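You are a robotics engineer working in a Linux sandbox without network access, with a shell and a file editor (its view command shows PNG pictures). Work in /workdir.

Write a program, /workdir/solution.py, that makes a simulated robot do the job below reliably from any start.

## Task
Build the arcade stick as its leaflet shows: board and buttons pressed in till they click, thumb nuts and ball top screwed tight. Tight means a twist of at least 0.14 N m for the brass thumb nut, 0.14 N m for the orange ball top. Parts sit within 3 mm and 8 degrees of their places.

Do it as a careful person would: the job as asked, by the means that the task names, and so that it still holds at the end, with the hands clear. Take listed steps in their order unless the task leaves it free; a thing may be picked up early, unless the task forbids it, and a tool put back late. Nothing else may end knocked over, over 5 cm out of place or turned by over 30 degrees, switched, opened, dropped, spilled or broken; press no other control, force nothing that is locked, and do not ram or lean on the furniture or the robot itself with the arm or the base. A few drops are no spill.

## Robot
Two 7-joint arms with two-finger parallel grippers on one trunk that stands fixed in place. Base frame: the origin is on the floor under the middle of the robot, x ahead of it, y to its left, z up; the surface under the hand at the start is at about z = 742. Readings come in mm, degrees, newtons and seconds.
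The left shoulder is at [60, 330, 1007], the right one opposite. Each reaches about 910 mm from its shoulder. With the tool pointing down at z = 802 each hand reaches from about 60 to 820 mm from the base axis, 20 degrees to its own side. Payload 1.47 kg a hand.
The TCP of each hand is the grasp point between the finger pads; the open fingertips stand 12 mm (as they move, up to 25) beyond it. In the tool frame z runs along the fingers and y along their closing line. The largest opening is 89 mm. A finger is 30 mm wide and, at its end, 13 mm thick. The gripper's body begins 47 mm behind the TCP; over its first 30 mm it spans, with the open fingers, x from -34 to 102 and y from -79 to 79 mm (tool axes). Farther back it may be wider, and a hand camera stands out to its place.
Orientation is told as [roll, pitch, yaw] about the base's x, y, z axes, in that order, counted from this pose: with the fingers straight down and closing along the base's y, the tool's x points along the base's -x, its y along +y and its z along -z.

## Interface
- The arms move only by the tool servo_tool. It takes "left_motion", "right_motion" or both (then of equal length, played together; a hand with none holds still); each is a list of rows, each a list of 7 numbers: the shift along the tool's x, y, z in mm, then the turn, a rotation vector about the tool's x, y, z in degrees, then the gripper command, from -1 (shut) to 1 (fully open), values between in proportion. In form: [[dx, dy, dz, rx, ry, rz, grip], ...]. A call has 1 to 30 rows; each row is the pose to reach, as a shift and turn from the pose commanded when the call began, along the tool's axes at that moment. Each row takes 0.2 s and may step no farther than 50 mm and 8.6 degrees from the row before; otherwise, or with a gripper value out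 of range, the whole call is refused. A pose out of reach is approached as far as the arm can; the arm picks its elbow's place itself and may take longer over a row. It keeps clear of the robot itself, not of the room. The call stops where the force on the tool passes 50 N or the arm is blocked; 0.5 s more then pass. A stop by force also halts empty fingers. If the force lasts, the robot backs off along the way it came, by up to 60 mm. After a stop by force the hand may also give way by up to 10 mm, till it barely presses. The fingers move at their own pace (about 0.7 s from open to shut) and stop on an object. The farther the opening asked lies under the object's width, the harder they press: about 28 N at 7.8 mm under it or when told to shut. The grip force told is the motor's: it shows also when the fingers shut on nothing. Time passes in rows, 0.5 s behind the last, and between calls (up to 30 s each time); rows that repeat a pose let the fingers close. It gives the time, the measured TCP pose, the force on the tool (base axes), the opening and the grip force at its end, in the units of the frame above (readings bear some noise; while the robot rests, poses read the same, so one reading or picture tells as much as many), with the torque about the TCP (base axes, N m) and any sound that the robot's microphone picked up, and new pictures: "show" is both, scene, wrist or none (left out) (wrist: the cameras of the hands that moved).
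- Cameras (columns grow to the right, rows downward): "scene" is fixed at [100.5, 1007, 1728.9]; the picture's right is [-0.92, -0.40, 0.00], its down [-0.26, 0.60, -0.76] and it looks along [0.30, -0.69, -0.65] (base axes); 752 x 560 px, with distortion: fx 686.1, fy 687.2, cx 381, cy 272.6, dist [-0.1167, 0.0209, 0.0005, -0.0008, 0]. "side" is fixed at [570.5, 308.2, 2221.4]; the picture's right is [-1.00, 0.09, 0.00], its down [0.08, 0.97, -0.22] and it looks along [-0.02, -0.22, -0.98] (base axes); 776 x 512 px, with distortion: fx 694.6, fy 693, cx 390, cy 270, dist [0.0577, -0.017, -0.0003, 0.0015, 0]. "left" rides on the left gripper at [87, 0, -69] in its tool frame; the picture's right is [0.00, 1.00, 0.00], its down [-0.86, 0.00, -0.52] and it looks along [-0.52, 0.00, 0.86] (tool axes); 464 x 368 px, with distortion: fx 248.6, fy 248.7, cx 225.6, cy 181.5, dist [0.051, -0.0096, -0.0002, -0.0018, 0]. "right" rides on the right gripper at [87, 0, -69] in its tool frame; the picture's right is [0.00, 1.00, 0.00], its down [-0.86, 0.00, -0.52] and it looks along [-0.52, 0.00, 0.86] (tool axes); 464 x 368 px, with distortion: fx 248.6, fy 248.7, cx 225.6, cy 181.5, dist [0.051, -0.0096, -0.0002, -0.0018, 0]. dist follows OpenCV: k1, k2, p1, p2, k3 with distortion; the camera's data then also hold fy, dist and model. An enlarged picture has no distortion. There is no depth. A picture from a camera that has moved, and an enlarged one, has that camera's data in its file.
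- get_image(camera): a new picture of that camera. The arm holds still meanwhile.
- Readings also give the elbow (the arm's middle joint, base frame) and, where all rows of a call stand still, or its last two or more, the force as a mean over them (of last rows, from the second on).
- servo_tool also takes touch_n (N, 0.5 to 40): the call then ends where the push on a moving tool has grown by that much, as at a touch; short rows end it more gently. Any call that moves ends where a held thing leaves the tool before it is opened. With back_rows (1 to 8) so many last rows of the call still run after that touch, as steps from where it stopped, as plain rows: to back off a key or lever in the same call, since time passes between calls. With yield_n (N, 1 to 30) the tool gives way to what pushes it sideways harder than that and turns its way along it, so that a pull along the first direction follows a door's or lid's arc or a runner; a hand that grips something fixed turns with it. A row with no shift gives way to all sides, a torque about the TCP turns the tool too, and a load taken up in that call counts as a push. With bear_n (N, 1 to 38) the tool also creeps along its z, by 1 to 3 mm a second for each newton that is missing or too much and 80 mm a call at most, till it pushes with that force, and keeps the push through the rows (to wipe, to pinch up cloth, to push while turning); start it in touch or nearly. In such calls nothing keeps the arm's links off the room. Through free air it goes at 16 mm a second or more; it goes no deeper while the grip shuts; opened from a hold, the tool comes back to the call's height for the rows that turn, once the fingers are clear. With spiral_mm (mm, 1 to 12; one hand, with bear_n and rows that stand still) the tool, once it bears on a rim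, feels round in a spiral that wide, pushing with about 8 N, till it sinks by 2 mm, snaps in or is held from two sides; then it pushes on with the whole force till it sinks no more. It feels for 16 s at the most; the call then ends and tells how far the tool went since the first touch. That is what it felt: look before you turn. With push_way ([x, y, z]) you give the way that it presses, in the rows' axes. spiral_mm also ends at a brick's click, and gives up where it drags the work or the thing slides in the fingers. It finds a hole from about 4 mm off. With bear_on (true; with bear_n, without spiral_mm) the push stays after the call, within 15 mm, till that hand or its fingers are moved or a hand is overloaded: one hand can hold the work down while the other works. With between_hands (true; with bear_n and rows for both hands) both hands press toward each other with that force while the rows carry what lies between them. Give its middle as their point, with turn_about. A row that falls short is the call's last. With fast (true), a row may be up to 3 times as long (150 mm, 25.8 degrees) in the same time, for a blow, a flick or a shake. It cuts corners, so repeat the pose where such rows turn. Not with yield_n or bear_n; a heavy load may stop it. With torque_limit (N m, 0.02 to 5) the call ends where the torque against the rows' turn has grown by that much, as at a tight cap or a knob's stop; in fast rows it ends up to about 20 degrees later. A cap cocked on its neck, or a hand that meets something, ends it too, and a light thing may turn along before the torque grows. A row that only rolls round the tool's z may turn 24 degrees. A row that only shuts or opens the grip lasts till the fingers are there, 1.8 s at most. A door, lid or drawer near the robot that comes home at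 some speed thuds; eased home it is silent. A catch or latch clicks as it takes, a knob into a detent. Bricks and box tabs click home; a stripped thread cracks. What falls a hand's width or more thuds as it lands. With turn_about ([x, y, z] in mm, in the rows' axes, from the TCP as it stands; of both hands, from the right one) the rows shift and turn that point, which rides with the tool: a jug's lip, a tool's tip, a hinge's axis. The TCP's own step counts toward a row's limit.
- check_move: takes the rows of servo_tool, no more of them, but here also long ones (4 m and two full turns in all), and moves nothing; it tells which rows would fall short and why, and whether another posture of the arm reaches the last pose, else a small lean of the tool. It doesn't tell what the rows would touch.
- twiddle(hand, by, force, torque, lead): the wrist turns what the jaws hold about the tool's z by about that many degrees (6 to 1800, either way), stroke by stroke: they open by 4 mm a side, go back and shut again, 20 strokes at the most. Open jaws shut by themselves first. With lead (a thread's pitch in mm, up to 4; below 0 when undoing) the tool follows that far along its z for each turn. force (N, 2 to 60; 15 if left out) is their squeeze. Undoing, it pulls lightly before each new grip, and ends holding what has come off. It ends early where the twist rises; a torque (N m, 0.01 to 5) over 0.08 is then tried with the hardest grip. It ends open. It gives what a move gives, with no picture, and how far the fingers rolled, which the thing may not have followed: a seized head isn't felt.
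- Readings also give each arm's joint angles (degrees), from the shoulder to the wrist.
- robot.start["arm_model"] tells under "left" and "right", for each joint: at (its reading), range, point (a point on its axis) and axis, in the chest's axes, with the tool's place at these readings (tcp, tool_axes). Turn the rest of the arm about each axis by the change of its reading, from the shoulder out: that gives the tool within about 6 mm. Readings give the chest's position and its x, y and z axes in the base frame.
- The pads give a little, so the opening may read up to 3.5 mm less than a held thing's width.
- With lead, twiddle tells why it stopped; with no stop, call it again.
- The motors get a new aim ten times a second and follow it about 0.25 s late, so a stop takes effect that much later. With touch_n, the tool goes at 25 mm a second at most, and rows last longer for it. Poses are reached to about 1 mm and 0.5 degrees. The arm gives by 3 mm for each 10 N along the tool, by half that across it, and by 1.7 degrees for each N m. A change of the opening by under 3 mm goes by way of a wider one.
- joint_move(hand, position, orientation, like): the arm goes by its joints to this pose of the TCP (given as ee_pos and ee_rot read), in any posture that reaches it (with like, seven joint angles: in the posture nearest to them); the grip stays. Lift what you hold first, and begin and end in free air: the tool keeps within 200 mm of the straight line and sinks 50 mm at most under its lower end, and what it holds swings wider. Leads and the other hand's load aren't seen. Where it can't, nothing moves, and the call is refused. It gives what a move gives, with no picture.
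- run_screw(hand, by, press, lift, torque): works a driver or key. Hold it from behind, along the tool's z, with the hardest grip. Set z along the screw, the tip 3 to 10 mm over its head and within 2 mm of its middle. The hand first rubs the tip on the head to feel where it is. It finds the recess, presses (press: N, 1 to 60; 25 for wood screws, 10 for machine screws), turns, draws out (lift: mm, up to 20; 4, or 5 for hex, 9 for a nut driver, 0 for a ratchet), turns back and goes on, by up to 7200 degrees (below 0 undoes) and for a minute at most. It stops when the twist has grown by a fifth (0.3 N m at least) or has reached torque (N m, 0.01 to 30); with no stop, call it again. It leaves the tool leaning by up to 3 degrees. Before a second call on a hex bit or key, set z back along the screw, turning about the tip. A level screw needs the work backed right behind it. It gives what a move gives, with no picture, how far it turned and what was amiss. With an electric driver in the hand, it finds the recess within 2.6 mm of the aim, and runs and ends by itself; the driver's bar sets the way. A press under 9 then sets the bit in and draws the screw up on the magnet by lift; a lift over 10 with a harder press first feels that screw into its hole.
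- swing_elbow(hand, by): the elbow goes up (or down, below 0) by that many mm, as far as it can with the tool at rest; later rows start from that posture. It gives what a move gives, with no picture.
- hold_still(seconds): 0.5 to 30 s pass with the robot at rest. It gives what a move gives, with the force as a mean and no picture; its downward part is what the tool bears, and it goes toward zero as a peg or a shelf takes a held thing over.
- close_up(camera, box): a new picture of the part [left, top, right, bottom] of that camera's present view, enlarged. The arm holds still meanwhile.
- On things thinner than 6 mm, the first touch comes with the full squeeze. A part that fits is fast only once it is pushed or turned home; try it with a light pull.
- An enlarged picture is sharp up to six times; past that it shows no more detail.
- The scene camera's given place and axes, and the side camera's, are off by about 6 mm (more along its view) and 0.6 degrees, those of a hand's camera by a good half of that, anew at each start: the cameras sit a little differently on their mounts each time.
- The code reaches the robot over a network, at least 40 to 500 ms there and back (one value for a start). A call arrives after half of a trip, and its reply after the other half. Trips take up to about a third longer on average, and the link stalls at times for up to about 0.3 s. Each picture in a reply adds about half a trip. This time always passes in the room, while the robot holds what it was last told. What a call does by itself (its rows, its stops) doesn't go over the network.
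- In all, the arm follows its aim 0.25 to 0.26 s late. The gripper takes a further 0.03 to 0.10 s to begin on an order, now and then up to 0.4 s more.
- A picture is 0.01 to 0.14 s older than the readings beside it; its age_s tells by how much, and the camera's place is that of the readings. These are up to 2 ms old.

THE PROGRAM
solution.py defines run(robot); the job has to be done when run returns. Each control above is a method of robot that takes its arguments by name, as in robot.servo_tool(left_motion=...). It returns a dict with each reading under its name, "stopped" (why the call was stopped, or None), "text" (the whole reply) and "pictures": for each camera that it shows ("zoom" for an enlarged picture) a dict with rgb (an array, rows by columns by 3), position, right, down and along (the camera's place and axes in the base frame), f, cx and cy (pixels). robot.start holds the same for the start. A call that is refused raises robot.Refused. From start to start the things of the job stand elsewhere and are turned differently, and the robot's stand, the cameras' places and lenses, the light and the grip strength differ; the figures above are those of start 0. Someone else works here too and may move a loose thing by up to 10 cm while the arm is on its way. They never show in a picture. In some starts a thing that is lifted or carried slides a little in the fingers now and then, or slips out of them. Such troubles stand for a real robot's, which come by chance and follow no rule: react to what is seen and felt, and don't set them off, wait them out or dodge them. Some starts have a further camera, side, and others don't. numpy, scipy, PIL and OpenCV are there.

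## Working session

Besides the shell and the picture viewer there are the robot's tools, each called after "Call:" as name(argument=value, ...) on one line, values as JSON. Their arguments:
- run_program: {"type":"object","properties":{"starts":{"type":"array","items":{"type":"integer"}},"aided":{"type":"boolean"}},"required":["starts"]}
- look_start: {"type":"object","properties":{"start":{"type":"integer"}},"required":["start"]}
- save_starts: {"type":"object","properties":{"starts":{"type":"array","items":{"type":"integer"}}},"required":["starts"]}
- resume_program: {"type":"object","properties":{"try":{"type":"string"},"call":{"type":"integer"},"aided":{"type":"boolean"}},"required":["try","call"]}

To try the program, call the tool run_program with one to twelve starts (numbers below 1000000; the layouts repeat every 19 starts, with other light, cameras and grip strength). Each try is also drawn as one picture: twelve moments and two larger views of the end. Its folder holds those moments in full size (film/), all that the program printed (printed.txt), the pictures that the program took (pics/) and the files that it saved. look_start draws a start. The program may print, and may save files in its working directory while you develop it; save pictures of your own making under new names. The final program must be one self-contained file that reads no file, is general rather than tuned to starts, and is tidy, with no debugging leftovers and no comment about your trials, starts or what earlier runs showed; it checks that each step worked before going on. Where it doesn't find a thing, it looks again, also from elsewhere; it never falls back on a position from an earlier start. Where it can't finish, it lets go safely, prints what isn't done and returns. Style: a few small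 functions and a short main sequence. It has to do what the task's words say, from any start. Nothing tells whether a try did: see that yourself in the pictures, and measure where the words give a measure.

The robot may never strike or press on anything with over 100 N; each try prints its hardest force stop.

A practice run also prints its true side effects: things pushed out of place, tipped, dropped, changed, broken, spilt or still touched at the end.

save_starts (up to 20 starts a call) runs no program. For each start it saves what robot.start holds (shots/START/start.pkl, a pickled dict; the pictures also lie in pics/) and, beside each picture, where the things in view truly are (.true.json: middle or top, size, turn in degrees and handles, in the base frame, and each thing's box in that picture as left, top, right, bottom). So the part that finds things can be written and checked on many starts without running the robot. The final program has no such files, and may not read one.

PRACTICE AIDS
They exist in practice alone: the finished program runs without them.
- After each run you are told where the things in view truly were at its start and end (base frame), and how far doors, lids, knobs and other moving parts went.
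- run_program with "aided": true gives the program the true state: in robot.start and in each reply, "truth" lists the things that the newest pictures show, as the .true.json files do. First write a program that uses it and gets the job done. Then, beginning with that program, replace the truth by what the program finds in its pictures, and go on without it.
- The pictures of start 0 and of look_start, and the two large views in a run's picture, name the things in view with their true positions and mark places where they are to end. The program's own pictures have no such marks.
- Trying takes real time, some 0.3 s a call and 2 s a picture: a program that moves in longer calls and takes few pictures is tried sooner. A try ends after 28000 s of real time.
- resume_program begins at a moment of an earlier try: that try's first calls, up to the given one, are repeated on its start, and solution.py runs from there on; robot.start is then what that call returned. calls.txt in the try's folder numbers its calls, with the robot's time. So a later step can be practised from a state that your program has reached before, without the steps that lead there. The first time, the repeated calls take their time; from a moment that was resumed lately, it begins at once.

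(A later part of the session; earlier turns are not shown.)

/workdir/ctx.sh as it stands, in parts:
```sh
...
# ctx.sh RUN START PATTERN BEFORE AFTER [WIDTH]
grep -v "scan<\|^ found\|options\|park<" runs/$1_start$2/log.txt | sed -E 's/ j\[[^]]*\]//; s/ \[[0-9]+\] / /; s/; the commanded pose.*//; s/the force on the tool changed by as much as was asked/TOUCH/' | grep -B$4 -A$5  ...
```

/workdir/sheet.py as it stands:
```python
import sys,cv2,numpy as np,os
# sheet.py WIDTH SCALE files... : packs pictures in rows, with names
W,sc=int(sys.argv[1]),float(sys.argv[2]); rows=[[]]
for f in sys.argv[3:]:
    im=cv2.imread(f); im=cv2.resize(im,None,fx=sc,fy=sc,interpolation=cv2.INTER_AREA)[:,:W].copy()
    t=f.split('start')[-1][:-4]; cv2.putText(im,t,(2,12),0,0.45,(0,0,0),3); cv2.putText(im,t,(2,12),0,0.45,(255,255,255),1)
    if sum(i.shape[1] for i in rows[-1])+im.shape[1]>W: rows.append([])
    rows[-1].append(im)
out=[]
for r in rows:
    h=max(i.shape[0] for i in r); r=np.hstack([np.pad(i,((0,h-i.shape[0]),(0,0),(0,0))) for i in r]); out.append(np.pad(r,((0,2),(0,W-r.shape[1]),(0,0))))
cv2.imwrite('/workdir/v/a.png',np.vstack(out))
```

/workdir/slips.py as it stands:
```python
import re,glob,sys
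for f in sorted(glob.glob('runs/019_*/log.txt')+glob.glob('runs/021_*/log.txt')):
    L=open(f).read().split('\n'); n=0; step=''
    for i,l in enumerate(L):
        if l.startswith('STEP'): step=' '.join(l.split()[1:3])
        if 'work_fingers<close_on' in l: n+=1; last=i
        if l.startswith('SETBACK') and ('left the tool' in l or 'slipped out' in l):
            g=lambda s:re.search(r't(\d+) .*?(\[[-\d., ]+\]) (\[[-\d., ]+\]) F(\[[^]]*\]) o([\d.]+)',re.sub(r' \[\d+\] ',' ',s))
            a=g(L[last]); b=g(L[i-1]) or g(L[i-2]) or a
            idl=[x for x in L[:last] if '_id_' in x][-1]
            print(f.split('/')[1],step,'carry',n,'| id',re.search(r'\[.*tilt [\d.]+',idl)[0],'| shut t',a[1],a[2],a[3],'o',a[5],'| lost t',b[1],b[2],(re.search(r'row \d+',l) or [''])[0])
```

View /workdir/v/a.png

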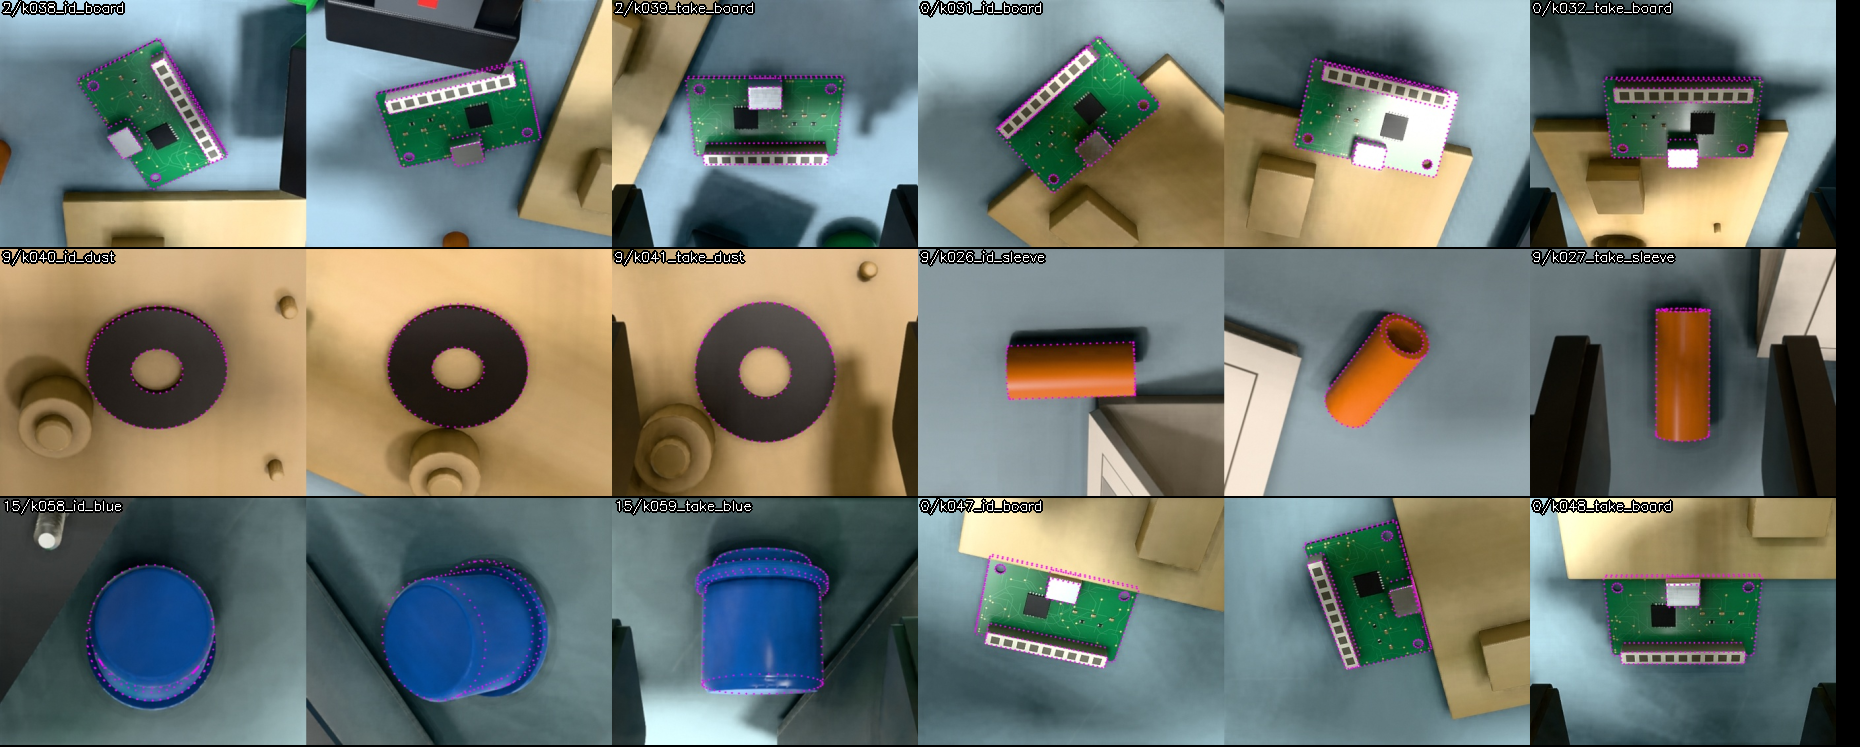

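```bash
cd /workdir && python3 slips.py | cut -c1-230; for s in 3 4 10; do echo == $s; awk '/^STEP 2 /{f=1} f' runs/022_start$s/log.txt | grep -E "^(STEP|SETBACK|DROP)|_id_thumb|lower<set_down|lower<close.*stopped" | sed -E 's/ j\[[^]]*\]//; s/ \[[0-9]+\] / /; s/; the commanded pose.*//; s/stopped in row.*/TOUCH/; s/moved \[[^]]*\]//; s/<mount//g; s/<build_in//; s/ F\[[^]]*\]//' | grep -v "isn't where" | cut -c1-110; done
```

```text
019_start21 16 white carry 19 | id [520.75, -252.01, 742.0] yaw -0.0 tilt 0.0 | shut t 2072 [520.9, -251.3, 787.8] [0.1, 0.0, -150.2] o 0.2 | lost t 2073 [520.5, -252.0, 817.8] 
019_start23 2 top carry 3 | id [448.28, 93.74, 762.0] yaw -89.6 tilt 0.0 | shut t 385 [445.3, 91.8, 784.4] [-0.1, 45.3, 55.4] o 35.7 | lost t 484 [720.8, 396.1, 832.2] row 6
019_start24 2 top carry 4 | id [364.8, -216.38, 792.0] yaw 174.8 tilt 0.0 | shut t 572 [353.3, -205.0, 814.9] [0.0, 45.1, 140.2] o 35.1 | lost t 577 [355.2, -208.2, 892.8] row 7
019_start31 0 lever carry 1 | id [474.39, 19.34, 742.0] yaw 39.3 tilt 0.0 | shut t 250 [474.4, 18.5, 788.4] [0.1, 0.2, -141.0] o 56.1 | lost t 256 [313.1, -291.6, 864.5] row 16
019_start31 0 lever carry 2 | id [345.76, -230.84, 750.0] yaw 82.2 tilt 0.0 | shut t 425 [347.0, -229.3, 796.9] [-0.1, -0.2, -97.7] o 55.9 | lost t 430 [336.4, -247.5, 892.1] row 12
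019_start31 2 top carry 6 | id [324.12, -187.37, 792.0] yaw -9.9 tilt 0.0 | shut t 804 [335.8, -193.2, 816.1] [-0.1, 45.1, 46.5] o 14.9 | lost t 809 [328.2, -195.7, 892.7] row 10
019_start33 2 top carry 4 | id [313.62, -170.25, 792.0] yaw 8.1 tilt 0.0 | shut t 390 [346.5, -166.8, 815.9] [-0.5, 45.1, 7.6] o 7.8 | lost t 394 [334.8, -163.8, 892.8] row 9
019_start34 11 green carry 12 | id [445.9, -225.35, 742.0] yaw 0.0 tilt 0.0 | shut t 1578 [446.9, -225.5, 787.3] [0.3, -0.3, -149.9] o 0.1 | lost t 1580 [446.6, -224.8, 817.4] 
019_start36 0 lever carry 1 | id [514.33, -134.08, 742.0] yaw 49.4 tilt 0.0 | shut t 276 [513.7, -133.6, 789.6] [0.0, -0.1, -130.5] o 55.9 | lost t 281 [460.3, -135.2, 894.3] row 7
021_start38 5 thumb carry 6 | id [531.3, 303.77, 743.51] yaw 0.0 tilt 18.8 | shut t 886 [531.8, 315.2, 770.9] [0.0, 20.0, 90.8] o 22.0 | lost t 891 [508.7, 190.1, 894.2] row 9
021_start47 5 thumb carry 7 | id [728.08, 232.82, 742.0] yaw -0.0 tilt 0.0 | shut t 885 [729.7, 232.2, 770.0] [-0.1, 0.1, -179.8] o 22.0 | lost t 889 [636.9, 234.6, 891.7] row 7
021_start48 6 thumb carry 7 | id [481.33, 270.92, 747.06] yaw 179.9 tilt 46.0 | shut t 1173 [481.7, 287.6, 771.9] [-0.1, 30.0, 89.8] o 21.0 | lost t 1175 [481.8, 287.4, 801.4] 
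021_start49 6 thumb carry 8 | id [452.18, 199.9, 753.11] yaw 178.0 tilt 89.7 | shut t 1155 [452.4, 216.6, 771.8] [-0.2, -20.0, -91.7] o 21.5 | lost t 1157 [452.1, 217.0, 801.5] 
021_start49 6 thumb carry 9 | id [451.58, 198.17, 746.61] yaw -179.9 tilt 44.4 | shut t 1325 [453.5, 215.0, 771.3] [0.1, 30.3, 90.4] o 21.7 | lost t 1331 [374.2, 14.4, 868.7] row 17
021_start50 0 lever carry 1 | id [475.36, 19.49, 742.0] yaw 39.9 tilt 0.0 | shut t 237 [475.2, 19.5, 789.4] [0.2, -0.3, -50.3] o 56.1 | lost t 242 [403.8, -122.5, 893.0] row 9
021_start51 2 top carry 3 | id [308.64, 224.91, 762.0] yaw -96.9 tilt 0.0 | shut t 366 [305.0, 221.7, 784.2] [0.2, 44.5, 48.7] o 35.7 | lost t 373 [333.0, -45.1, 892.5] row 17
021_start53 18 dust carry 19 | id [525.03, 148.33, 762.0] yaw -0.0 tilt 0.0 | shut t 2101 [525.3, 148.3, 785.1] [0.0, 0.0, -179.7] o 38.0 | lost t 2108 [373.8, -41.3, 891.8] row 17
021_start53 18 dust carry 20 | id [431.37, 27.23, 747.55] yaw -0.0 tilt 16.2 | shut t 2249 [424.8, 29.0, 777.2] [0.3, 20.3, -179.7] o 13.0 | lost t 2251 [424.7, 27.3, 799.0] 
== 3
STEP 2 thumb nut [-118.   68.   53.] t310 cpu 55
  k016_id_thumb q 0.86 [434.47, 364.6, 742.0] yaw -0.0 tilt 0.0 
DROP thumb nut [431.1, 367.44, 818.55] yaw 165.4 tilt 12.6
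SETBACK the thumb nut has slipped out
STEP 2 thumb nut [-118.   68.   53.] t426 cpu 103
  k021_id_thumb q 0.00 [427.98, 357.96, 753.52] yaw -44.7 tilt 85.7 
  k022_id_thumb q 0.83 [631.09, 204.24, 742.0] yaw -0.0 tilt 0.0 
    t517 l lower<set_down [556.0, -87.0, 770.8] [0.1, -19.9, 60.1] o20.9 
  k025_id_thumb q 0.83 [559.2, -80.95, 742.0] yaw 59.9 tilt 0.0 
  k031_id_thumb q 0.79 [446.72, -4.7, 800.08] yaw 88.5 tilt 0.0  in case [-118.3, 68.0, 58.1]
STEP 3 thumb nut [-118.  -68.   53.] t557 cpu 115
  k032_id_thumb q 0.80 [620.05, 338.41, 742.0] yaw -0.0 tilt 0.0 
DROP thumb nut [605.79, 331.7, 874.02] yaw 178.6 tilt 24.8
SETBACK the thumb nut has slipped out
STEP 3 thumb nut [-118.  -68.   53.] t680 cpu 156
  k037_id_thumb q 0.70 [601.45, 331.58, 747.79] yaw -1.1 tilt 49.0 
    t751 l lower<set_down [559.2, -70.0, 771.7] [-0.3, 29.0, 89.8] o21.6 
  k040_id_thumb q 0.80 [559.08, -80.13, 742.0] yaw 90.4 tilt 0.0 
  k046_id_thumb q 0.84 [311.12, -1.28, 799.69] yaw 88.3 tilt 0.0  in case [-118.0, -67.8, 57.7]
STEP 4 thumb nut [118.  68.  53.] t795 cpu 166
  k047_id_thumb q 0.73 [402.65, 350.6, 754.2] yaw 0.0 tilt 179.5 
    t819 l lower<close_on<take [402.9, 350.7, 766.4] [0.1, 0.1, -120.0] o35.7 TOUCH
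    t833 l lower<set_down [432.1, 154.4, 768.1] [0.3, 59.7, 120.2] o21.6 
  k050_id_thumb q 0.74 [445.46, 131.83, 753.47] yaw -0.0 tilt 179.8 
    t859 l lower<close_on<take [444.4, 131.7, 766.5] [0.0, 0.2, 45.0] o35.6 TOUCH
    t870 l lower<set_down [435.6, 132.6, 771.8] [0.1, -20.0, 60.1] o21.9 
  k053_id_thumb q 0.79 [440.61, 141.57, 753.92] yaw -119.9 tilt 179.5 
    t906 l lower<set_down [431.7, 73.4, 768.4] [0.4, 60.2, 120.6] o22.0 
  k056_id_thumb q 0.28 [448.65, 55.46, 745.77] yaw -0.3 tilt 39.4 
STEP 4 thumb nut [118.  68.  53.] t1004 cpu 224
  k058_id_thumb q 0.43 [450.53, 51.33, 743.07] yaw -37.7 tilt 32.2 
  k059_id_thumb q 0.84 [585.85, 384.2, 750.0] yaw -0.0 tilt 0.0 
DROP thumb nut [579.38, 342.84, 865.12] yaw 152.1 tilt 27.1
SETBACK the thumb nut has slipped out
STEP 4 thumb nut [118.  68.  53.] t1172 cpu 275
  k064_id_thumb q 0.33 [595.54, 373.06, 747.59] yaw 21.0 tilt 27.6 
  k065_id_thumb q 0.87 [594.32, 366.86, 750.0] yaw -0.0 tilt 0.0 
    t1242 l lower<close_on<take [595.0, 367.0, 780.7] [-0.1, 0.0, 90.0] o35.5 TOUCH
  k071_id_thumb q 0.91 [440.59, -241.15, 799.55] yaw 43.3 tilt 0.0  in case [117.4, 68.7, 57.6]
STEP 5 thumb nut [118. -68.  53.] t1276 cpu 287
  k072_id_thumb q 0.20 [416.01, 235.3, 746.83] yaw -54.5 tilt 30.7 
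  k073_id_thumb q 0.50 [436.91, -383.04, 751.52] yaw 89.6 tilt 87.5 
  k074_id_thumb q 0.13 [383.87, 242.98, 753.57] yaw -0.7 tilt 85.0 
SETBACK no thumb nut is in sight
STEP 5 thumb nut [118. -68.  53.] t1406 cpu 331
  k076_id_thumb q 0.19 [391.49, 90.07, 754.74] yaw 173.0 tilt 97.2 
  k077_id_thumb q 0.30 [382.55, 515.2, 755.15] yaw -5.1 tilt 96.8 
  k078_id_thumb q 0.42 [416.78, 513.05, 756.99] yaw -0.1 tilt 92.8 
SETBACK no thumb nut is in sight
STEP 5 thumb nut [118. -68.  53.] t1560 cpu 377
  k080_id_thumb q 0.11 [303.71, 104.26, 751.66] yaw 175.2 tilt 97.0 
SETBACK no thumb nut is in sight
STEP 5 thumb nut [118. -68.  53.] t1694 cpu 426
  k082_id_thumb q 0.10 [429.62, -313.22, 754.5] yaw 93.4 tilt 30.6 
  k083_id_thumb q 0.26 [595.48, -24.57, 757.58] yaw -144.5 tilt 34.8 
  k084_id_thumb q 0.00 [436.98, -385.84, 744.52] yaw 119.1 tilt 39.4 
SETBACK no thumb nut is in sight
SETBACK the test is over
== 4
STEP 2 thumb nut [-118.   68.   53.] t329 cpu 54
  k016_id_thumb q 0.90 [612.43, 294.07, 742.0] yaw -0.0 tilt 0.0 
DROP thumb nut [599.33, 254.9, 866.66] yaw 165.0 tilt 8.6
SETBACK the thumb nut has slipped out
STEP 2 thumb nut [-118.   68.   53.] t461 cpu 98
  k021_id_thumb q 0.00 [611.05, 294.2, 742.0] yaw 0.0 tilt 0.0 
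  k022_id_thumb q 0.84 [598.53, 249.38, 746.06] yaw 178.5 tilt 40.8 
    t547 l lower<set_down [516.9, 75.2, 771.3] [0.1, -20.0, 59.8] o21.6 
  k025_id_thumb q 0.89 [520.0, 80.15, 742.0] yaw 58.9 tilt 0.0 
  k031_id_thumb q 0.86 [539.9, -117.21, 799.51] yaw 86.6 tilt 0.0  in case [-117.6, 68.6, 57.5]
STEP 3 thumb nut [-118.  -68.   53.] t597 cpu 112
  k032_id_thumb q 0.82 [743.83, 136.11, 742.0] yaw -0.0 tilt 0.0 
    t652 l lower<set_down [532.8, -21.1, 771.5] [0.0, -19.8, 14.9] o21.0 
  k035_id_thumb q 0.90 [540.21, -19.02, 742.0] yaw 15.3 tilt 0.0 
DROP thumb nut [548.5, -19.1, 824.5] yaw 119.0 tilt 17.2
SETBACK the thumb nut has slipped out
STEP 3 thumb nut [-118.  -68.   53.] t776 cpu 161
  k040_id_thumb q 0.00 [540.21, -19.02, 742.0] yaw 15.3 tilt 0.0 
  k041_id_thumb q 0.88 [621.88, 163.06, 750.0] yaw -0.0 tilt 0.0 
  k047_id_thumb q 0.84 [403.75, -108.78, 799.35] yaw 86.7 tilt 0.0  in case [-117.9, -67.5, 57.4]
STEP 4 thumb nut [118.  68.  53.] t870 cpu 169
  k048_id_thumb q 0.76 [589.5, -22.74, 745.36] yaw -89.5 tilt 36.6 
    t908 l lower<set_down [546.8, -19.7, 771.2] [0.2, -16.2, 179.8] o21.2 
  k051_id_thumb q 0.80 [539.86, -20.03, 753.82] yaw 179.1 tilt 179.5 
    t950 l lower<set_down [525.7, -22.6, 769.1] [0.2, 59.6, 75.3] o22.0 
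  k054_id_thumb q 0.35 [517.58, -43.87, 746.12] yaw -2.5 tilt 38.5 
STEP 4 thumb nut [118.  68.  53.] t1058 cpu 230
  k056_id_thumb q 0.91 [517.12, -49.55, 754.59] yaw 0.0 tilt 179.7 
    t1129 r lower<set_down [500.6, 63.7, 767.7] [0.0, 60.1, -90.0] o21.7 
  k059_id_thumb q 0.41 [500.97, 84.97, 745.55] yaw -177.5 tilt 37.8 
STEP 4 thumb nut [118.  68.  53.] t1243 cpu 280
  k061_id_thumb q 0.78 [500.68, 91.04, 753.51] yaw -0.0 tilt 179.5 
    t1318 l lower<set_down [545.3, -2.1, 768.1] [0.3, 59.8, 75.5] o22.2 
  k064_id_thumb q 0.28 [535.86, -23.51, 747.21] yaw -20.6 tilt 50.5 
STEP 4 thumb nut [118.  68.  53.] t1427 cpu 331
  k066_id_thumb q 0.92 [538.33, -32.33, 754.3] yaw 0.0 tilt 179.5 
    t1499 r lower<set_down [524.5, 66.4, 768.8] [0.2, 60.1, -75.2] o21.7 
  k069_id_thumb q 0.40 [521.27, 85.87, 746.76] yaw -148.8 tilt 45.5 
STEP 5 thumb nut [118. -68.  53.] t1510 cpu 343
  k070_id_thumb q 0.85 [766.09, 225.77, 742.0] yaw -0.0 tilt 0.0 
    t1565 l lower<set_down [541.2, -11.7, 770.9] [0.1, 19.9, 75.3] o22.3 
  k073_id_thumb q 0.91 [539.09, -18.3, 742.0] yaw 75.5 tilt 0.0 
DROP thumb nut [515.5, -53.44, 851.55] yaw -43.2 tilt 21.3
SETBACK the thumb nut has slipped out
STEP 5 thumb nut [118. -68.  53.] t1700 cpu 393
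  k078_id_thumb q 0.00 [539.09, -18.3, 742.0] yaw 75.5 tilt 0.0 
  k079_id_thumb q 0.38 [554.69, 20.66, 756.71] yaw -0.2 tilt 173.0 
  k080_id_thumb q 0.31 [504.95, 26.63, 742.0] yaw -0.0 tilt 0.0 
  k081_id_thumb q 0.30 [483.02, 354.03, 745.61] yaw -37.4 tilt 36.0 
SETBACK no thumb nut is in sight
STEP 5 thumb nut [118. -68.  53.] t1877 cpu 454
  k083_id_thumb q 0.00 [550.43, -3.52, 753.52] yaw -84.8 tilt 80.1 
  k084_id_thumb q 0.18 [512.62, 161.35, 745.35] yaw -88.6 tilt 39.7 
  k085_id_thumb q 0.29 [393.01, 17.42, 757.18] yaw -179.0 tilt 105.4 
  k086_id_thumb q 0.20 [521.88, 352.39, 758.64] yaw -179.4 tilt 80.3 
SETBACK no thumb nut is in sight
STEP 5 thumb nut [118. -68.  53.] t2058 cpu 514
  k088_id_thumb q 0.00 [539.09, -18.3, 742.0] yaw 75.5 tilt 0.0 
  k089_id_thumb q 0.36 [460.48, 18.01, 755.57] yaw -178.5 tilt 104.8 
  k090_id_thumb q 0.00 [474.97, 164.97, 750.69] yaw -179.6 tilt 89.0 
  k091_id_thumb q 0.90 [517.64, 91.45, 753.97] yaw -0.0 tilt 179.7 
    t2166 r lower<set_down [523.7, 63.8, 767.9] [0.0, 59.9, -75.2] o22.1 
  k094_id_thumb q 0.40 [519.12, 86.03, 746.04] yaw -148.5 tilt 41.2 
SETBACK the test is over
== 10
STEP 2 thumb nut [-118.   68.   53.] t327 cpu 54
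  k016_id_thumb q 0.89 [523.38, 345.62, 742.0] yaw -0.0 tilt 0.0 
DROP thumb nut [522.88, 313.42, 876.08] yaw 165.0 tilt 20.2
SETBACK the thumb nut has slipped out
STEP 2 thumb nut [-118.   68.   53.] t451 cpu 93
  k021_id_thumb q 0.30 [530.09, 341.95, 751.43] yaw 1.0 tilt 93.1 
  k022_id_thumb q 0.92 [369.96, 340.51, 742.0] yaw -0.0 tilt 0.0 
  k028_id_thumb q 0.87 [395.21, -70.83, 799.35] yaw 88.3 tilt 0.0  in case [-118.9, 67.2, 57.3]
STEP 3 thumb nut [-118.  -68.   53.] t549 cpu 103
  k029_id_thumb q 0.92 [481.47, 270.86, 747.14] yaw -180.0 tilt 46.2 
    t588 l lower<set_down [418.0, 8.6, 771.3] [-0.3, 46.5, 104.8] o21.2 
  k032_id_thumb q 0.95 [420.1, -0.1, 742.0] yaw 105.0 tilt 0.0 
DROP thumb nut [417.24, 4.57, 810.04] yaw 120.1 tilt 10.4
SETBACK the thumb nut has slipped out
STEP 3 thumb nut [-118.  -68.   53.] t707 cpu 149
  k037_id_thumb q 0.00 [420.1, -0.1, 742.0] yaw 105.0 tilt 0.0 
  k038_id_thumb q 0.83 [395.61, 32.56, 754.33] yaw 0.0 tilt 179.9 
    t772 r lower<close_on<take [395.5, 32.2, 766.5] [0.1, 0.0, -0.1] o35.7 TOUCH
    t785 r lower<set_down [427.5, 106.6, 768.5] [-0.4, 60.4, -60.6] o20.9 
  k041_id_thumb q 0.45 [413.95, 128.43, 742.73] yaw 177.3 tilt 25.5 
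STEP 3 thumb nut [-118.  -68.   53.] t891 cpu 207
  k043_id_thumb q 0.83 [415.31, 133.18, 753.71] yaw 0.0 tilt 179.4 
    t954 l lower<close_on<take [415.4, 133.2, 766.6] [0.1, 0.1, 44.8] o35.0 TOUCH
    t964 l lower<set_down [412.4, 0.3, 771.8] [0.1, -20.0, 0.2] o21.6 
  k046_id_thumb q 0.87 [421.77, 0.55, 753.53] yaw -179.4 tilt 179.7 
    t997 l lower<set_down [481.8, -67.1, 771.1] [0.3, -20.4, 104.7] o21.5 TOUCH
  k049_id_thumb q 0.88 [479.2, -58.14, 754.01] yaw -75.4 tilt 179.8 
    t1031 l lower<set_down [471.4, -46.7, 772.2] [0.1, 59.6, 119.9] o20.9 TOUCH
  k052_id_thumb q 0.89 [484.85, -68.91, 753.95] yaw -0.0 tilt 179.8 
    t1059 l lower<close_on<take [484.6, -69.1, 766.6] [0.0, 0.2, 15.0] o35.4 TOUCH
    t1071 l lower<set_down [478.5, -65.8, 771.0] [0.1, -19.8, 74.9] o21.9 
  k055_id_thumb q 0.79 [481.08, -56.69, 754.34] yaw -105.1 tilt 179.8 
    t1109 l lower<set_down [464.5, -43.3, 768.6] [-0.2, 59.7, 74.8] o21.4 
  k058_id_thumb q 0.43 [457.6, -63.55, 744.73] yaw -1.6 tilt 37.4 
STEP 3 thumb nut [-118.  -68.   53.] t1211 cpu 269
  k060_id_thumb q 0.90 [457.59, -69.71, 754.31] yaw -0.0 tilt 179.6 
    t1280 r lower<set_down [415.8, 103.2, 767.7] [0.0, 59.9, -105.1] o22.2 
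  k063_id_thumb q 0.38 [416.89, 123.35, 745.46] yaw 148.0 tilt 43.8 
STEP 4 thumb nut [118.  68.  53.] t1290 cpu 279
  k064_id_thumb q 0.88 [546.09, 157.13, 750.0] yaw -0.0 tilt 0.0 
DROP thumb nut [546.2, 155.48, 805.46] yaw 89.9 tilt 5.0
SETBACK the thumb nut has slipped out
STEP 4 thumb nut [118.  68.  53.] t1422 cpu 331
  k069_id_thumb q 0.85 [543.4, 150.77, 750.0] yaw -0.1 tilt 0.0 
  k075_id_thumb q 0.90 [387.62, -306.63, 799.87] yaw -106.8 tilt 0.0  in case [116.7, 67.3, 57.9]
STEP 5 thumb nut [118. -68.  53.] t1510 cpu 337
  k076_id_thumb q 0.14 [548.23, 146.25, 746.31] yaw 30.0 tilt 36.7 
  k077_id_thumb q 0.91 [562.48, 275.12, 752.8] yaw -117.5 tilt 90.0 
    t1559 l lower<close_on<take [552.7, 279.7, 778.7] [-0.1, 29.9, 152.3] o35.5 TOUCH
    t1572 l lower<set_down [476.0, -76.6, 772.9] [0.2, -19.7, 75.0] o22.0 
  k080_id_thumb q 0.91 [478.98, -66.29, 742.0] yaw 75.4 tilt 0.0 
DROP thumb nut [478.79, -71.19, 793.82] yaw 121.1 tilt 9.7
SETBACK the thumb nut has slipped out
STEP 5 thumb nut [118. -68.  53.] t1692 cpu 388
  k085_id_thumb q 0.06 [483.8, -81.18, 755.98] yaw 147.1 tilt 97.7 
  k086_id_thumb q 0.85 [502.55, -91.15, 753.72] yaw -0.0 tilt 179.4 
    t1770 r lower<set_down [469.2, -74.2, 781.6] [-0.1, 59.6, -60.2] o21.8 TOUCH
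  k089_id_thumb q 0.86 [465.41, -69.5, 753.11] yaw -151.3 tilt 90.1 
    t1805 r lower<set_down [483.8, -55.2, 779.9] [-0.3, 59.9, -75.1] o21.6 TOUCH
  k092_id_thumb q 0.44 [483.6, -44.89, 742.69] yaw -121.9 tilt 15.5 
STEP 5 thumb nut [118. -68.  53.] t1911 cpu 459
  k094_id_thumb q 0.40 [482.35, -42.07, 753.63] yaw -156.9 tilt 32.4 
  k095_id_thumb q 0.33 [326.52, 417.7, 752.07] yaw -0.8 tilt 87.8 
  k096_id_thumb q 0.43 [399.27, -482.6, 748.22] yaw -89.8 tilt 54.9 
  k097_id_thumb q 0.27 [362.42, 56.64, 751.67] yaw -5.1 tilt 82.4 
SETBACK no thumb nut is in sight
STEP 5 thumb nut [118. -68.  53.] t2091 cpu 514
  k099_id_thumb q 0.38 [483.44, -43.87, 753.75] yaw 64.6 tilt 32.1 
  k100_id_thumb q 0.40 [366.44, 178.59, 754.7] yaw -1.7 tilt 97.7 
  k101_id_thumb q 0.39 [331.47, 180.84, 754.94] yaw 178.4 tilt 86.7 
SETBACK no thumb nut is in sight
SETBACK the test is over
```

```bash
cd /workdir && grep -E "found thumb" runs/022_start3/log.txt | tail -5 | cut -c1-260;  grep -E "found thumb" runs/022_start4/log.txt | tail -3 | cut -c1-260; python3 sheet.py 1860 0.66 runs/022_start3/k056*.jpg runs/022_start3/k058*.jpg runs/022_start4/k079*.jpg runs/022_start10/k094*.jpg runs/022_start10/k089*.jpg runs/022_start4/k054*.jpg runs/022_start8/k0{2,3}*id_sleeve.jpg
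```

```text
 found thumb nut [([448, 48, 742], 0, 0.93), ([586, 384, 750], 0, 0.93), ([448, -6, 795], 0, 0.0), ([308, -2, 795], 0, 0.0), ([371, 515, 753], 90, 0.57), ([390, 92, 753], 90, 0.6), ([302, 104, 753], 90, 0.59), ([330, 100, 753], 90, 0.59), ([450, -382, 753], 90
 found thumb nut [([594, 366, 750], 0, 0.9), ([448, 48, 742], 0, 0.87), ([448, -6, 795], 0, 0.0), ([310, 2, 795], 0, 0.0), ([386, 512, 753], 90, 0.57), ([410, 240, 753], 90, 0.59), ([434, -382, 753], 90, 0.58), ([384, 244, 753], 90, 0.58), ([416, 512, 753], 90
 found thumb nut [([448, 50, 742], 0, 0.94), ([448, -4, 795], 0, 0.0), ([442, -244, 795], 0, 0.0), ([310, -2, 795], 0, 0.0), ([584, -18, 750], 0, 0.7), ([380, 502, 750], 0, 0.54), ([422, 502, 750], 0, 0.52), ([444, -382, 742], 0, 0.6), ([390, 92, 753], 90, 0.6
 found thumb nut [([448, 48, 742], 0, 0.92), ([442, -242, 795], 0, 0.0), ([310, 0, 795], 0, 0.0), ([582, -18, 750], 0, 0.62), ([438, -310, 750], 0, 0.64), ([367, 511, 753], 90, 0.57), ([444, -4, 795], 0, 0.0), ([390, 92, 753], 90, 0.6), ([304, 104, 753], 90, 0
 found thumb nut [([448, 48, 742], 0, 0.87), ([442, -242, 795], 0, 0.0), ([448, -4, 795], 0, 0.0), ([310, 2, 795], 0, 0.0), ([438, -308, 750], 0, 0.66), ([584, -18, 750], 0, 0.63), ([378, 504, 742], 0, 0.57), ([416, 514, 753], 90, 0.57), ([442, -380, 742], 0, 
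 found thumb nut [([518, 92, 742], 0, 0.94), ([540, -120, 795], 0, 0.0), ([556, 20, 742], 0, 0.74), ([404, -112, 795], 0, 0.0), ([502, 18, 753], 90, 0.62), ([484, 366, 753], 90, 0.61), ([390, 162, 742], 0, 0.6), ([478, 18, 753], 90, 0.6), ([394, 18, 753], 90, 
 found thumb nut [([518, 92, 742], 0, 0.92), ([556, 20, 742], 0, 0.76), ([540, -118, 795], 0, 0.0), ([402, -108, 795], 0, 0.0), ([480, 352, 750], 0, 0.58), ([502, 154, 753], 90, 0.6), ([520, 354, 750], 0, 0.58), ([506, 26, 742], 0, 0.6), ([394, 32, 753], 90, 0
 found thumb nut [([518, 92, 742], 0, 0.95), ([540, -120, 795], 0, 0.0), ([556, 20, 742], 0, 0.74), ([404, -112, 795], 0, 0.0), ([478, 352, 750], 0, 0.62), ([502, 18, 753], 90, 0.63), ([460, 18, 753], 90, 0.62), ([498, 170, 753], 90, 0.62), ([474, 170, 753], 9
```

View /workdir/v/a.png

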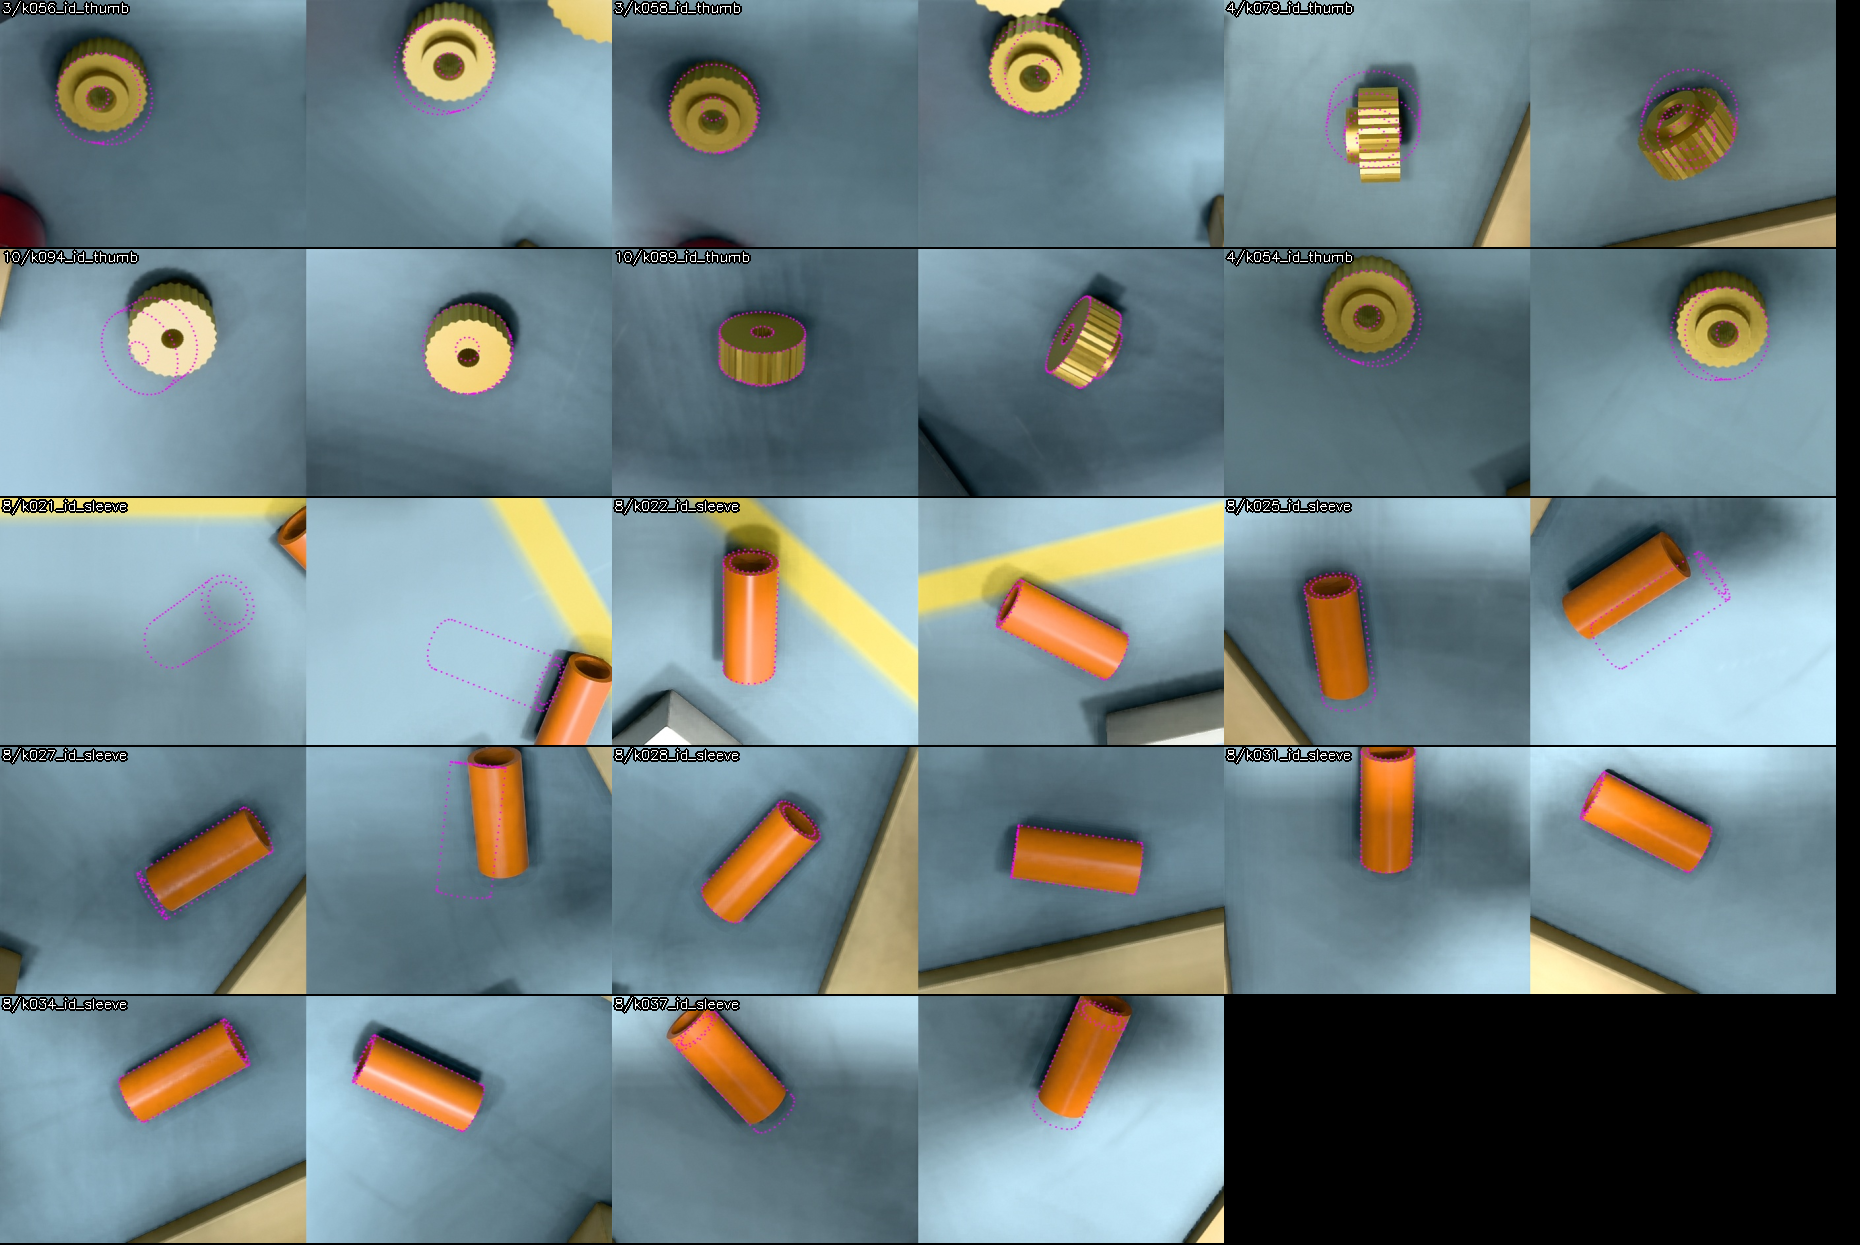

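```bash
cd /workdir && f(){ awk "/^STEP $2 /{f=1} /^STEP $(($2+1)) /{f=0} f" runs/022_start$1/log.txt | grep -E "^(SETBACK|DROP)|_id_|lower<set_down|close_on|check_grasp" | grep -v "settle<\|let_go<\|isn't where" | sed -E 's/ j\[[^]]*\]//; s/ \[[0-9]+\] / /; s/; the commanded pose.*//; s/stopped in row.*/TOUCH/; s/moved \[[^]]*\]//; s/<mount//g; s/<build_in//; s/<take//' | cut -c1-130; }; echo 0board; f 0 1 | tail -32; echo 8washer; f 8 3; echo 8 sleeve; f 8 2 | tail -36
```

```text
0board
  k031_id_board q 0.77 [535.83, 18.76, 747.05] yaw 0.2 tilt 19.9 
    t1352 l lower<close_on [536.4, 6.6, 765.5] [-0.1, -19.7, 90.0] F[-0.3, 0.2, -0.6] o76.2 
    t1354 l work_fingers<close_on [536.5, 4.1, 769.4] [-0.3, -19.4, 90.1] F[-1.1, -1.3, 6.3] o52.0 
SETBACK the board didn't come up with the fingers
  k034_id_board q 0.87 [536.68, 18.42, 747.86] yaw 0.1 tilt 16.9 
    t1516 r lower<close_on [536.4, 11.3, 766.0] [0.1, 19.6, -90.0] F[0.3, -0.2, 0.3] o76.0 
    t1518 r work_fingers<close_on [538.1, 11.3, 771.1] [0.3, 19.6, -89.9] F[-1.0, -2.3, 8.7] o51.8 
SETBACK the board didn't come up with the fingers
  k037_id_board q 0.76 [538.34, 20.13, 748.13] yaw -0.1 tilt 21.0 
    t1690 l lower<close_on [537.6, 13.8, 764.2] [0.2, 19.9, -90.0] F[0.9, -0.1, 0.6] o76.0 
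    t1692 l work_fingers<close_on [538.3, 10.0, 770.6] [0.2, 19.3, -90.3] F[-1.6, -1.7, 9.0] o52.0 
SETBACK the board didn't come up with the fingers
  k040_id_board q 0.74 [538.44, 20.08, 748.18] yaw -0.0 tilt 18.2 
    t1871 l lower<close_on [539.1, 20.5, 772.3] [-0.1, 0.1, 180.0] F[0.1, -0.5, 1.3] o52.0 TOUCH
    t1872 l close_on [538.9, 20.3, 773.4] [0.0, 0.1, 180.0] F[-0.9, 0.3, -0.9] o52.0 
    t1874 l work_fingers<close_on [540.3, 20.4, 774.9] [-0.2, 0.1, -180.0] F[-0.9, 1.8, 4.6] o10.3 
SETBACK the board didn't come up with the fingers
  k043_id_board q 0.83 [539.76, 6.96, 746.19] yaw -0.0 tilt 10.7 
    t2037 r lower<close_on [538.9, 2.5, 764.7] [0.2, 9.8, -90.3] F[0.2, 0.0, -0.2] o76.1 
    t2039 r work_fingers<close_on [538.9, 2.5, 765.1] [0.2, 9.8, -90.3] F[-0.8, -0.4, 0.2] o62.0 
    t2041 r close_on [538.2, 2.0, 795.0] [0.2, 9.8, -90.3] F[-0.4, 0.3, 0.6] o62.0 
  k045_check_grasp_board q 0.77 [538.04, 6.35, 776.09] yaw -0.1 tilt 10.7 
DROP board [532.97, 3.3, 857.96] yaw 0.0 tilt 24.4
SETBACK the board has slipped out
  k047_id_board q 0.66 [533.65, 5.14, 742.0] yaw 0.4 tilt 0.0 
    t2214 r lower<close_on [533.2, -2.9, 761.4] [0.1, 0.1, -89.3] F[-0.5, -0.4, -0.1] o75.7 
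    t2216 r work_fingers<close_on [533.9, -1.5, 766.7] [0.2, 0.0, -89.2] F[-3.3, -0.9, 8.0] o52.1 
SETBACK the board didn't come up with the fingers
8washer
  k052_id_dust q 0.85 [625.15, 48.16, 762.0] yaw -0.0 tilt 0.0 
    t1244 l lower<close_on [622.6, 47.6, 779.3] [0.0, 9.9, 179.9] F[1.0, 0.9, -0.3] o52.1 
    t1245 l work_fingers<close_on [622.6, 47.6, 779.5] [0.0, 10.0, 179.9] F[-0.2, 0.0, 0.1] o38.0 
    t1248 l close_on [622.0, 48.2, 809.2] [0.0, 10.0, 179.9] F[-0.2, -0.2, 0.3] o38.0 
  k054_check_grasp_dust q 0.87 [624.39, 48.22, 791.7] yaw 180.0 tilt 0.0 
DROP dust washer [624.94, 44.76, 829.54] yaw 179.8 tilt 12.5
SETBACK the dust washer has slipped out
  k057_id_dust q 0.11 [630.9, 45.97, 753.12] yaw 164.2 tilt 20.8 
  k058_id_dust q 0.77 [620.7, 20.03, 750.0] yaw -0.0 tilt 0.0 
    t1449 l lower<close_on [621.2, 20.2, 776.7] [0.0, 30.0, 89.9] F[0.2, 0.6, 0.7] o51.8 TOUCH
    t1451 l close_on [621.0, 21.4, 778.2] [-0.1, 30.0, 89.8] F[-0.2, -0.4, -0.6] o51.8 
    t1452 l work_fingers<close_on [621.0, 20.4, 779.8] [0.0, 30.0, 90.0] F[0.3, 0.1, 5.5] o0.1 
SETBACK the dust washer didn't come up with the fingers
  k061_id_dust q 0.86 [623.91, 17.9, 750.0] yaw -0.1 tilt 0.0 
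    t1618 l lower<close_on [624.0, 16.8, 776.8] [-0.1, 30.2, -105.1] F[-0.2, -0.1, 1.0] o52.0 TOUCH
SETBACK something is in the way of the fingers at the dust washer
  k064_id_dust q 0.70 [623.89, 17.64, 750.0] yaw -0.2 tilt 0.0 
    t1784 r lower<close_on [622.8, 16.5, 777.2] [0.1, 30.0, -105.0] F[-0.8, -0.9, 0.9] o51.7 TOUCH
SETBACK something is in the way of the fingers at the dust washer
  k067_id_dust q 0.74 [623.59, 17.84, 750.0] yaw -0.2 tilt 0.0 
    t1952 r lower<close_on [624.6, 16.2, 777.0] [-0.4, 30.2, -75.4] F[0.6, -0.3, 1.0] o52.0 TOUCH
SETBACK something is in the way of the fingers at the dust washer
  k070_id_dust q 0.88 [623.49, 18.01, 750.0] yaw -0.2 tilt 0.0 
    t2110 r lower<close_on [624.2, 15.4, 776.7] [-0.3, 30.1, -105.3] F[0.1, 0.6, 1.0] o52.1 TOUCH
    t2111 r close_on [622.9, 15.9, 777.9] [-0.2, 30.1, -105.2] F[-0.6, 0.5, 0.9] o52.1 
    t2112 r work_fingers<close_on [623.7, 15.9, 778.9] [-0.1, 30.2, -105.2] F[0.7, 0.2, 2.5] o36.8 
    t2115 r close_on [622.5, 16.3, 806.4] [-0.1, 30.2, -105.2] F[0.6, -0.4, -0.3] o36.8 
  k072_check_grasp_dust q 0.95 [622.65, 18.4, 777.5] yaw -105.2 tilt 0.0 
DROP dust washer [625.85, 7.81, 836.39] yaw -106.9 tilt 21.6
SETBACK the dust washer has slipped out
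8 sleeve
    t795 r work_fingers<close_on [497.0, -7.5, 767.3] [0.4, -0.1, -90.5] F[0.7, 0.0, 0.3] o12.2 
    t798 r close_on [496.8, -8.0, 797.1] [0.4, -0.1, -90.6] F[-0.6, 0.4, 0.0] o12.2 
  k033_check_grasp_sleeve q 0.89 [496.62, -28.99, 777.1] yaw 89.5 tilt 90.5 
    t806 r lower<set_down [500.4, -13.7, 774.8] [0.3, 59.9, -89.7] F[0.2, -0.9, 0.4] o12.1 
  k034_id_sleeve q 0.89 [497.67, 25.25, 747.94] yaw 2.5 tilt 90.0 
    t841 l lower<close_on [497.9, 4.5, 767.0] [-0.1, 0.0, 92.7] F[0.0, 0.1, 0.4] o27.1 TOUCH
    t842 l close_on [497.9, 4.5, 767.0] [-0.2, 0.0, 92.7] F[-0.4, 0.4, -0.1] o26.3 
    t843 l work_fingers<close_on [498.0, 4.6, 767.1] [-0.2, 0.0, 92.7] F[0.0, 0.2, 0.1] o12.3 
    t846 l close_on [497.9, 3.8, 797.3] [-0.2, 0.0, 92.7] F[0.2, -0.2, 0.0] o12.3 
  k036_check_grasp_sleeve q 0.92 [496.86, 25.73, 778.14] yaw 92.9 tilt 90.0 
    t854 l lower<set_down [480.0, 13.8, 773.9] [0.1, 59.9, 90.2] F[0.2, -0.8, -0.6] o12.3 
  k037_id_sleeve q 0.52 [480.6, 7.01, 746.47] yaw 8.6 tilt 89.1 
    t880 l lower<close_on [483.8, -15.3, 767.2] [0.0, -0.2, 99.1] F[0.0, 0.0, 1.1] o26.6 TOUCH
    t881 l close_on [483.8, -15.4, 767.2] [0.0, -0.2, 99.1] F[0.3, 1.5, 0.3] o26.6 
    t882 l work_fingers<close_on [483.8, -15.4, 767.3] [0.0, -0.2, 99.1] F[-0.1, -0.4, -0.4] o12.4 
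    t884 l close_on [484.4, -16.3, 797.7] [-0.1, -0.2, 99.1] F[-0.5, 0.0, -0.7] o12.4 
  k039_check_grasp_sleeve q 0.97 [481.27, 3.43, 776.87] yaw 105.5 tilt 89.1 
    t892 l lower<set_down [491.5, 14.1, 773.7] [-0.2, 59.8, 119.6] F[0.3, 0.4, 0.2] o12.4 
  k040_id_sleeve q 0.93 [498.01, 3.66, 747.24] yaw 35.1 tilt 90.2 
    t920 l lower<close_on [504.9, -6.3, 767.1] [0.0, 0.0, 125.1] F[-1.9, 0.2, 2.9] o26.6 
    t921 l work_fingers<close_on [505.0, -6.6, 767.2] [0.0, 0.0, 125.1] F[-0.6, 0.2, 2.1] o12.6 
    t923 l close_on [505.3, -5.8, 796.5] [0.0, 0.0, 125.1] F[0.3, -0.7, 0.1] o12.6 
  k042_check_grasp_sleeve q 0.92 [497.13, 5.03, 776.54] yaw -53.9 tilt 90.2 
    t931 l lower<set_down [471.2, 15.4, 768.7] [0.2, 59.7, 120.4] F[0.1, 0.4, -0.1] o12.6 
  k043_id_sleeve q 0.87 [500.22, -18.36, 747.76] yaw -144.2 tilt 90.9 
    t964 r lower<close_on [488.3, -2.1, 767.2] [-0.1, 0.3, -54.2] F[1.1, -0.2, 0.7] o26.4 
    t966 r work_fingers<close_on [488.5, -1.7, 767.2] [0.0, 0.2, -54.2] F[0.4, 0.6, 1.7] o12.5 
    t968 r close_on [487.6, -2.0, 797.2] [-0.1, 0.3, -54.2] F[0.0, 1.2, 0.2] o12.5 
  k045_check_grasp_sleeve q 0.74 [501.08, -19.46, 777.72] yaw 120.5 tilt 90.8 
    t976 r lower<set_down [480.8, -12.7, 774.0] [0.0, 59.8, -89.7] F[0.2, 0.2, 0.3] o12.5 
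  k046_id_sleeve q 0.39 [478.94, -0.96, 743.6] yaw 151.2 tilt 30.3 
  k048_id_sleeve q 0.31 [480.05, -2.31, 744.76] yaw -179.3 tilt 42.0 
  k049_id_sleeve q 0.19 [338.75, -248.07, 830.12] yaw 32.0 tilt 45.8  in case [-50.2, -67.3, 88.1]
  k050_id_sleeve q 0.25 [814.71, 203.15, 754.88] yaw -4.7 tilt 48.3 
  k051_id_sleeve q 0.00 [720.07, -240.55, 804.82] yaw 146.7 tilt 100.4 
SETBACK no sleeve is in sight
```

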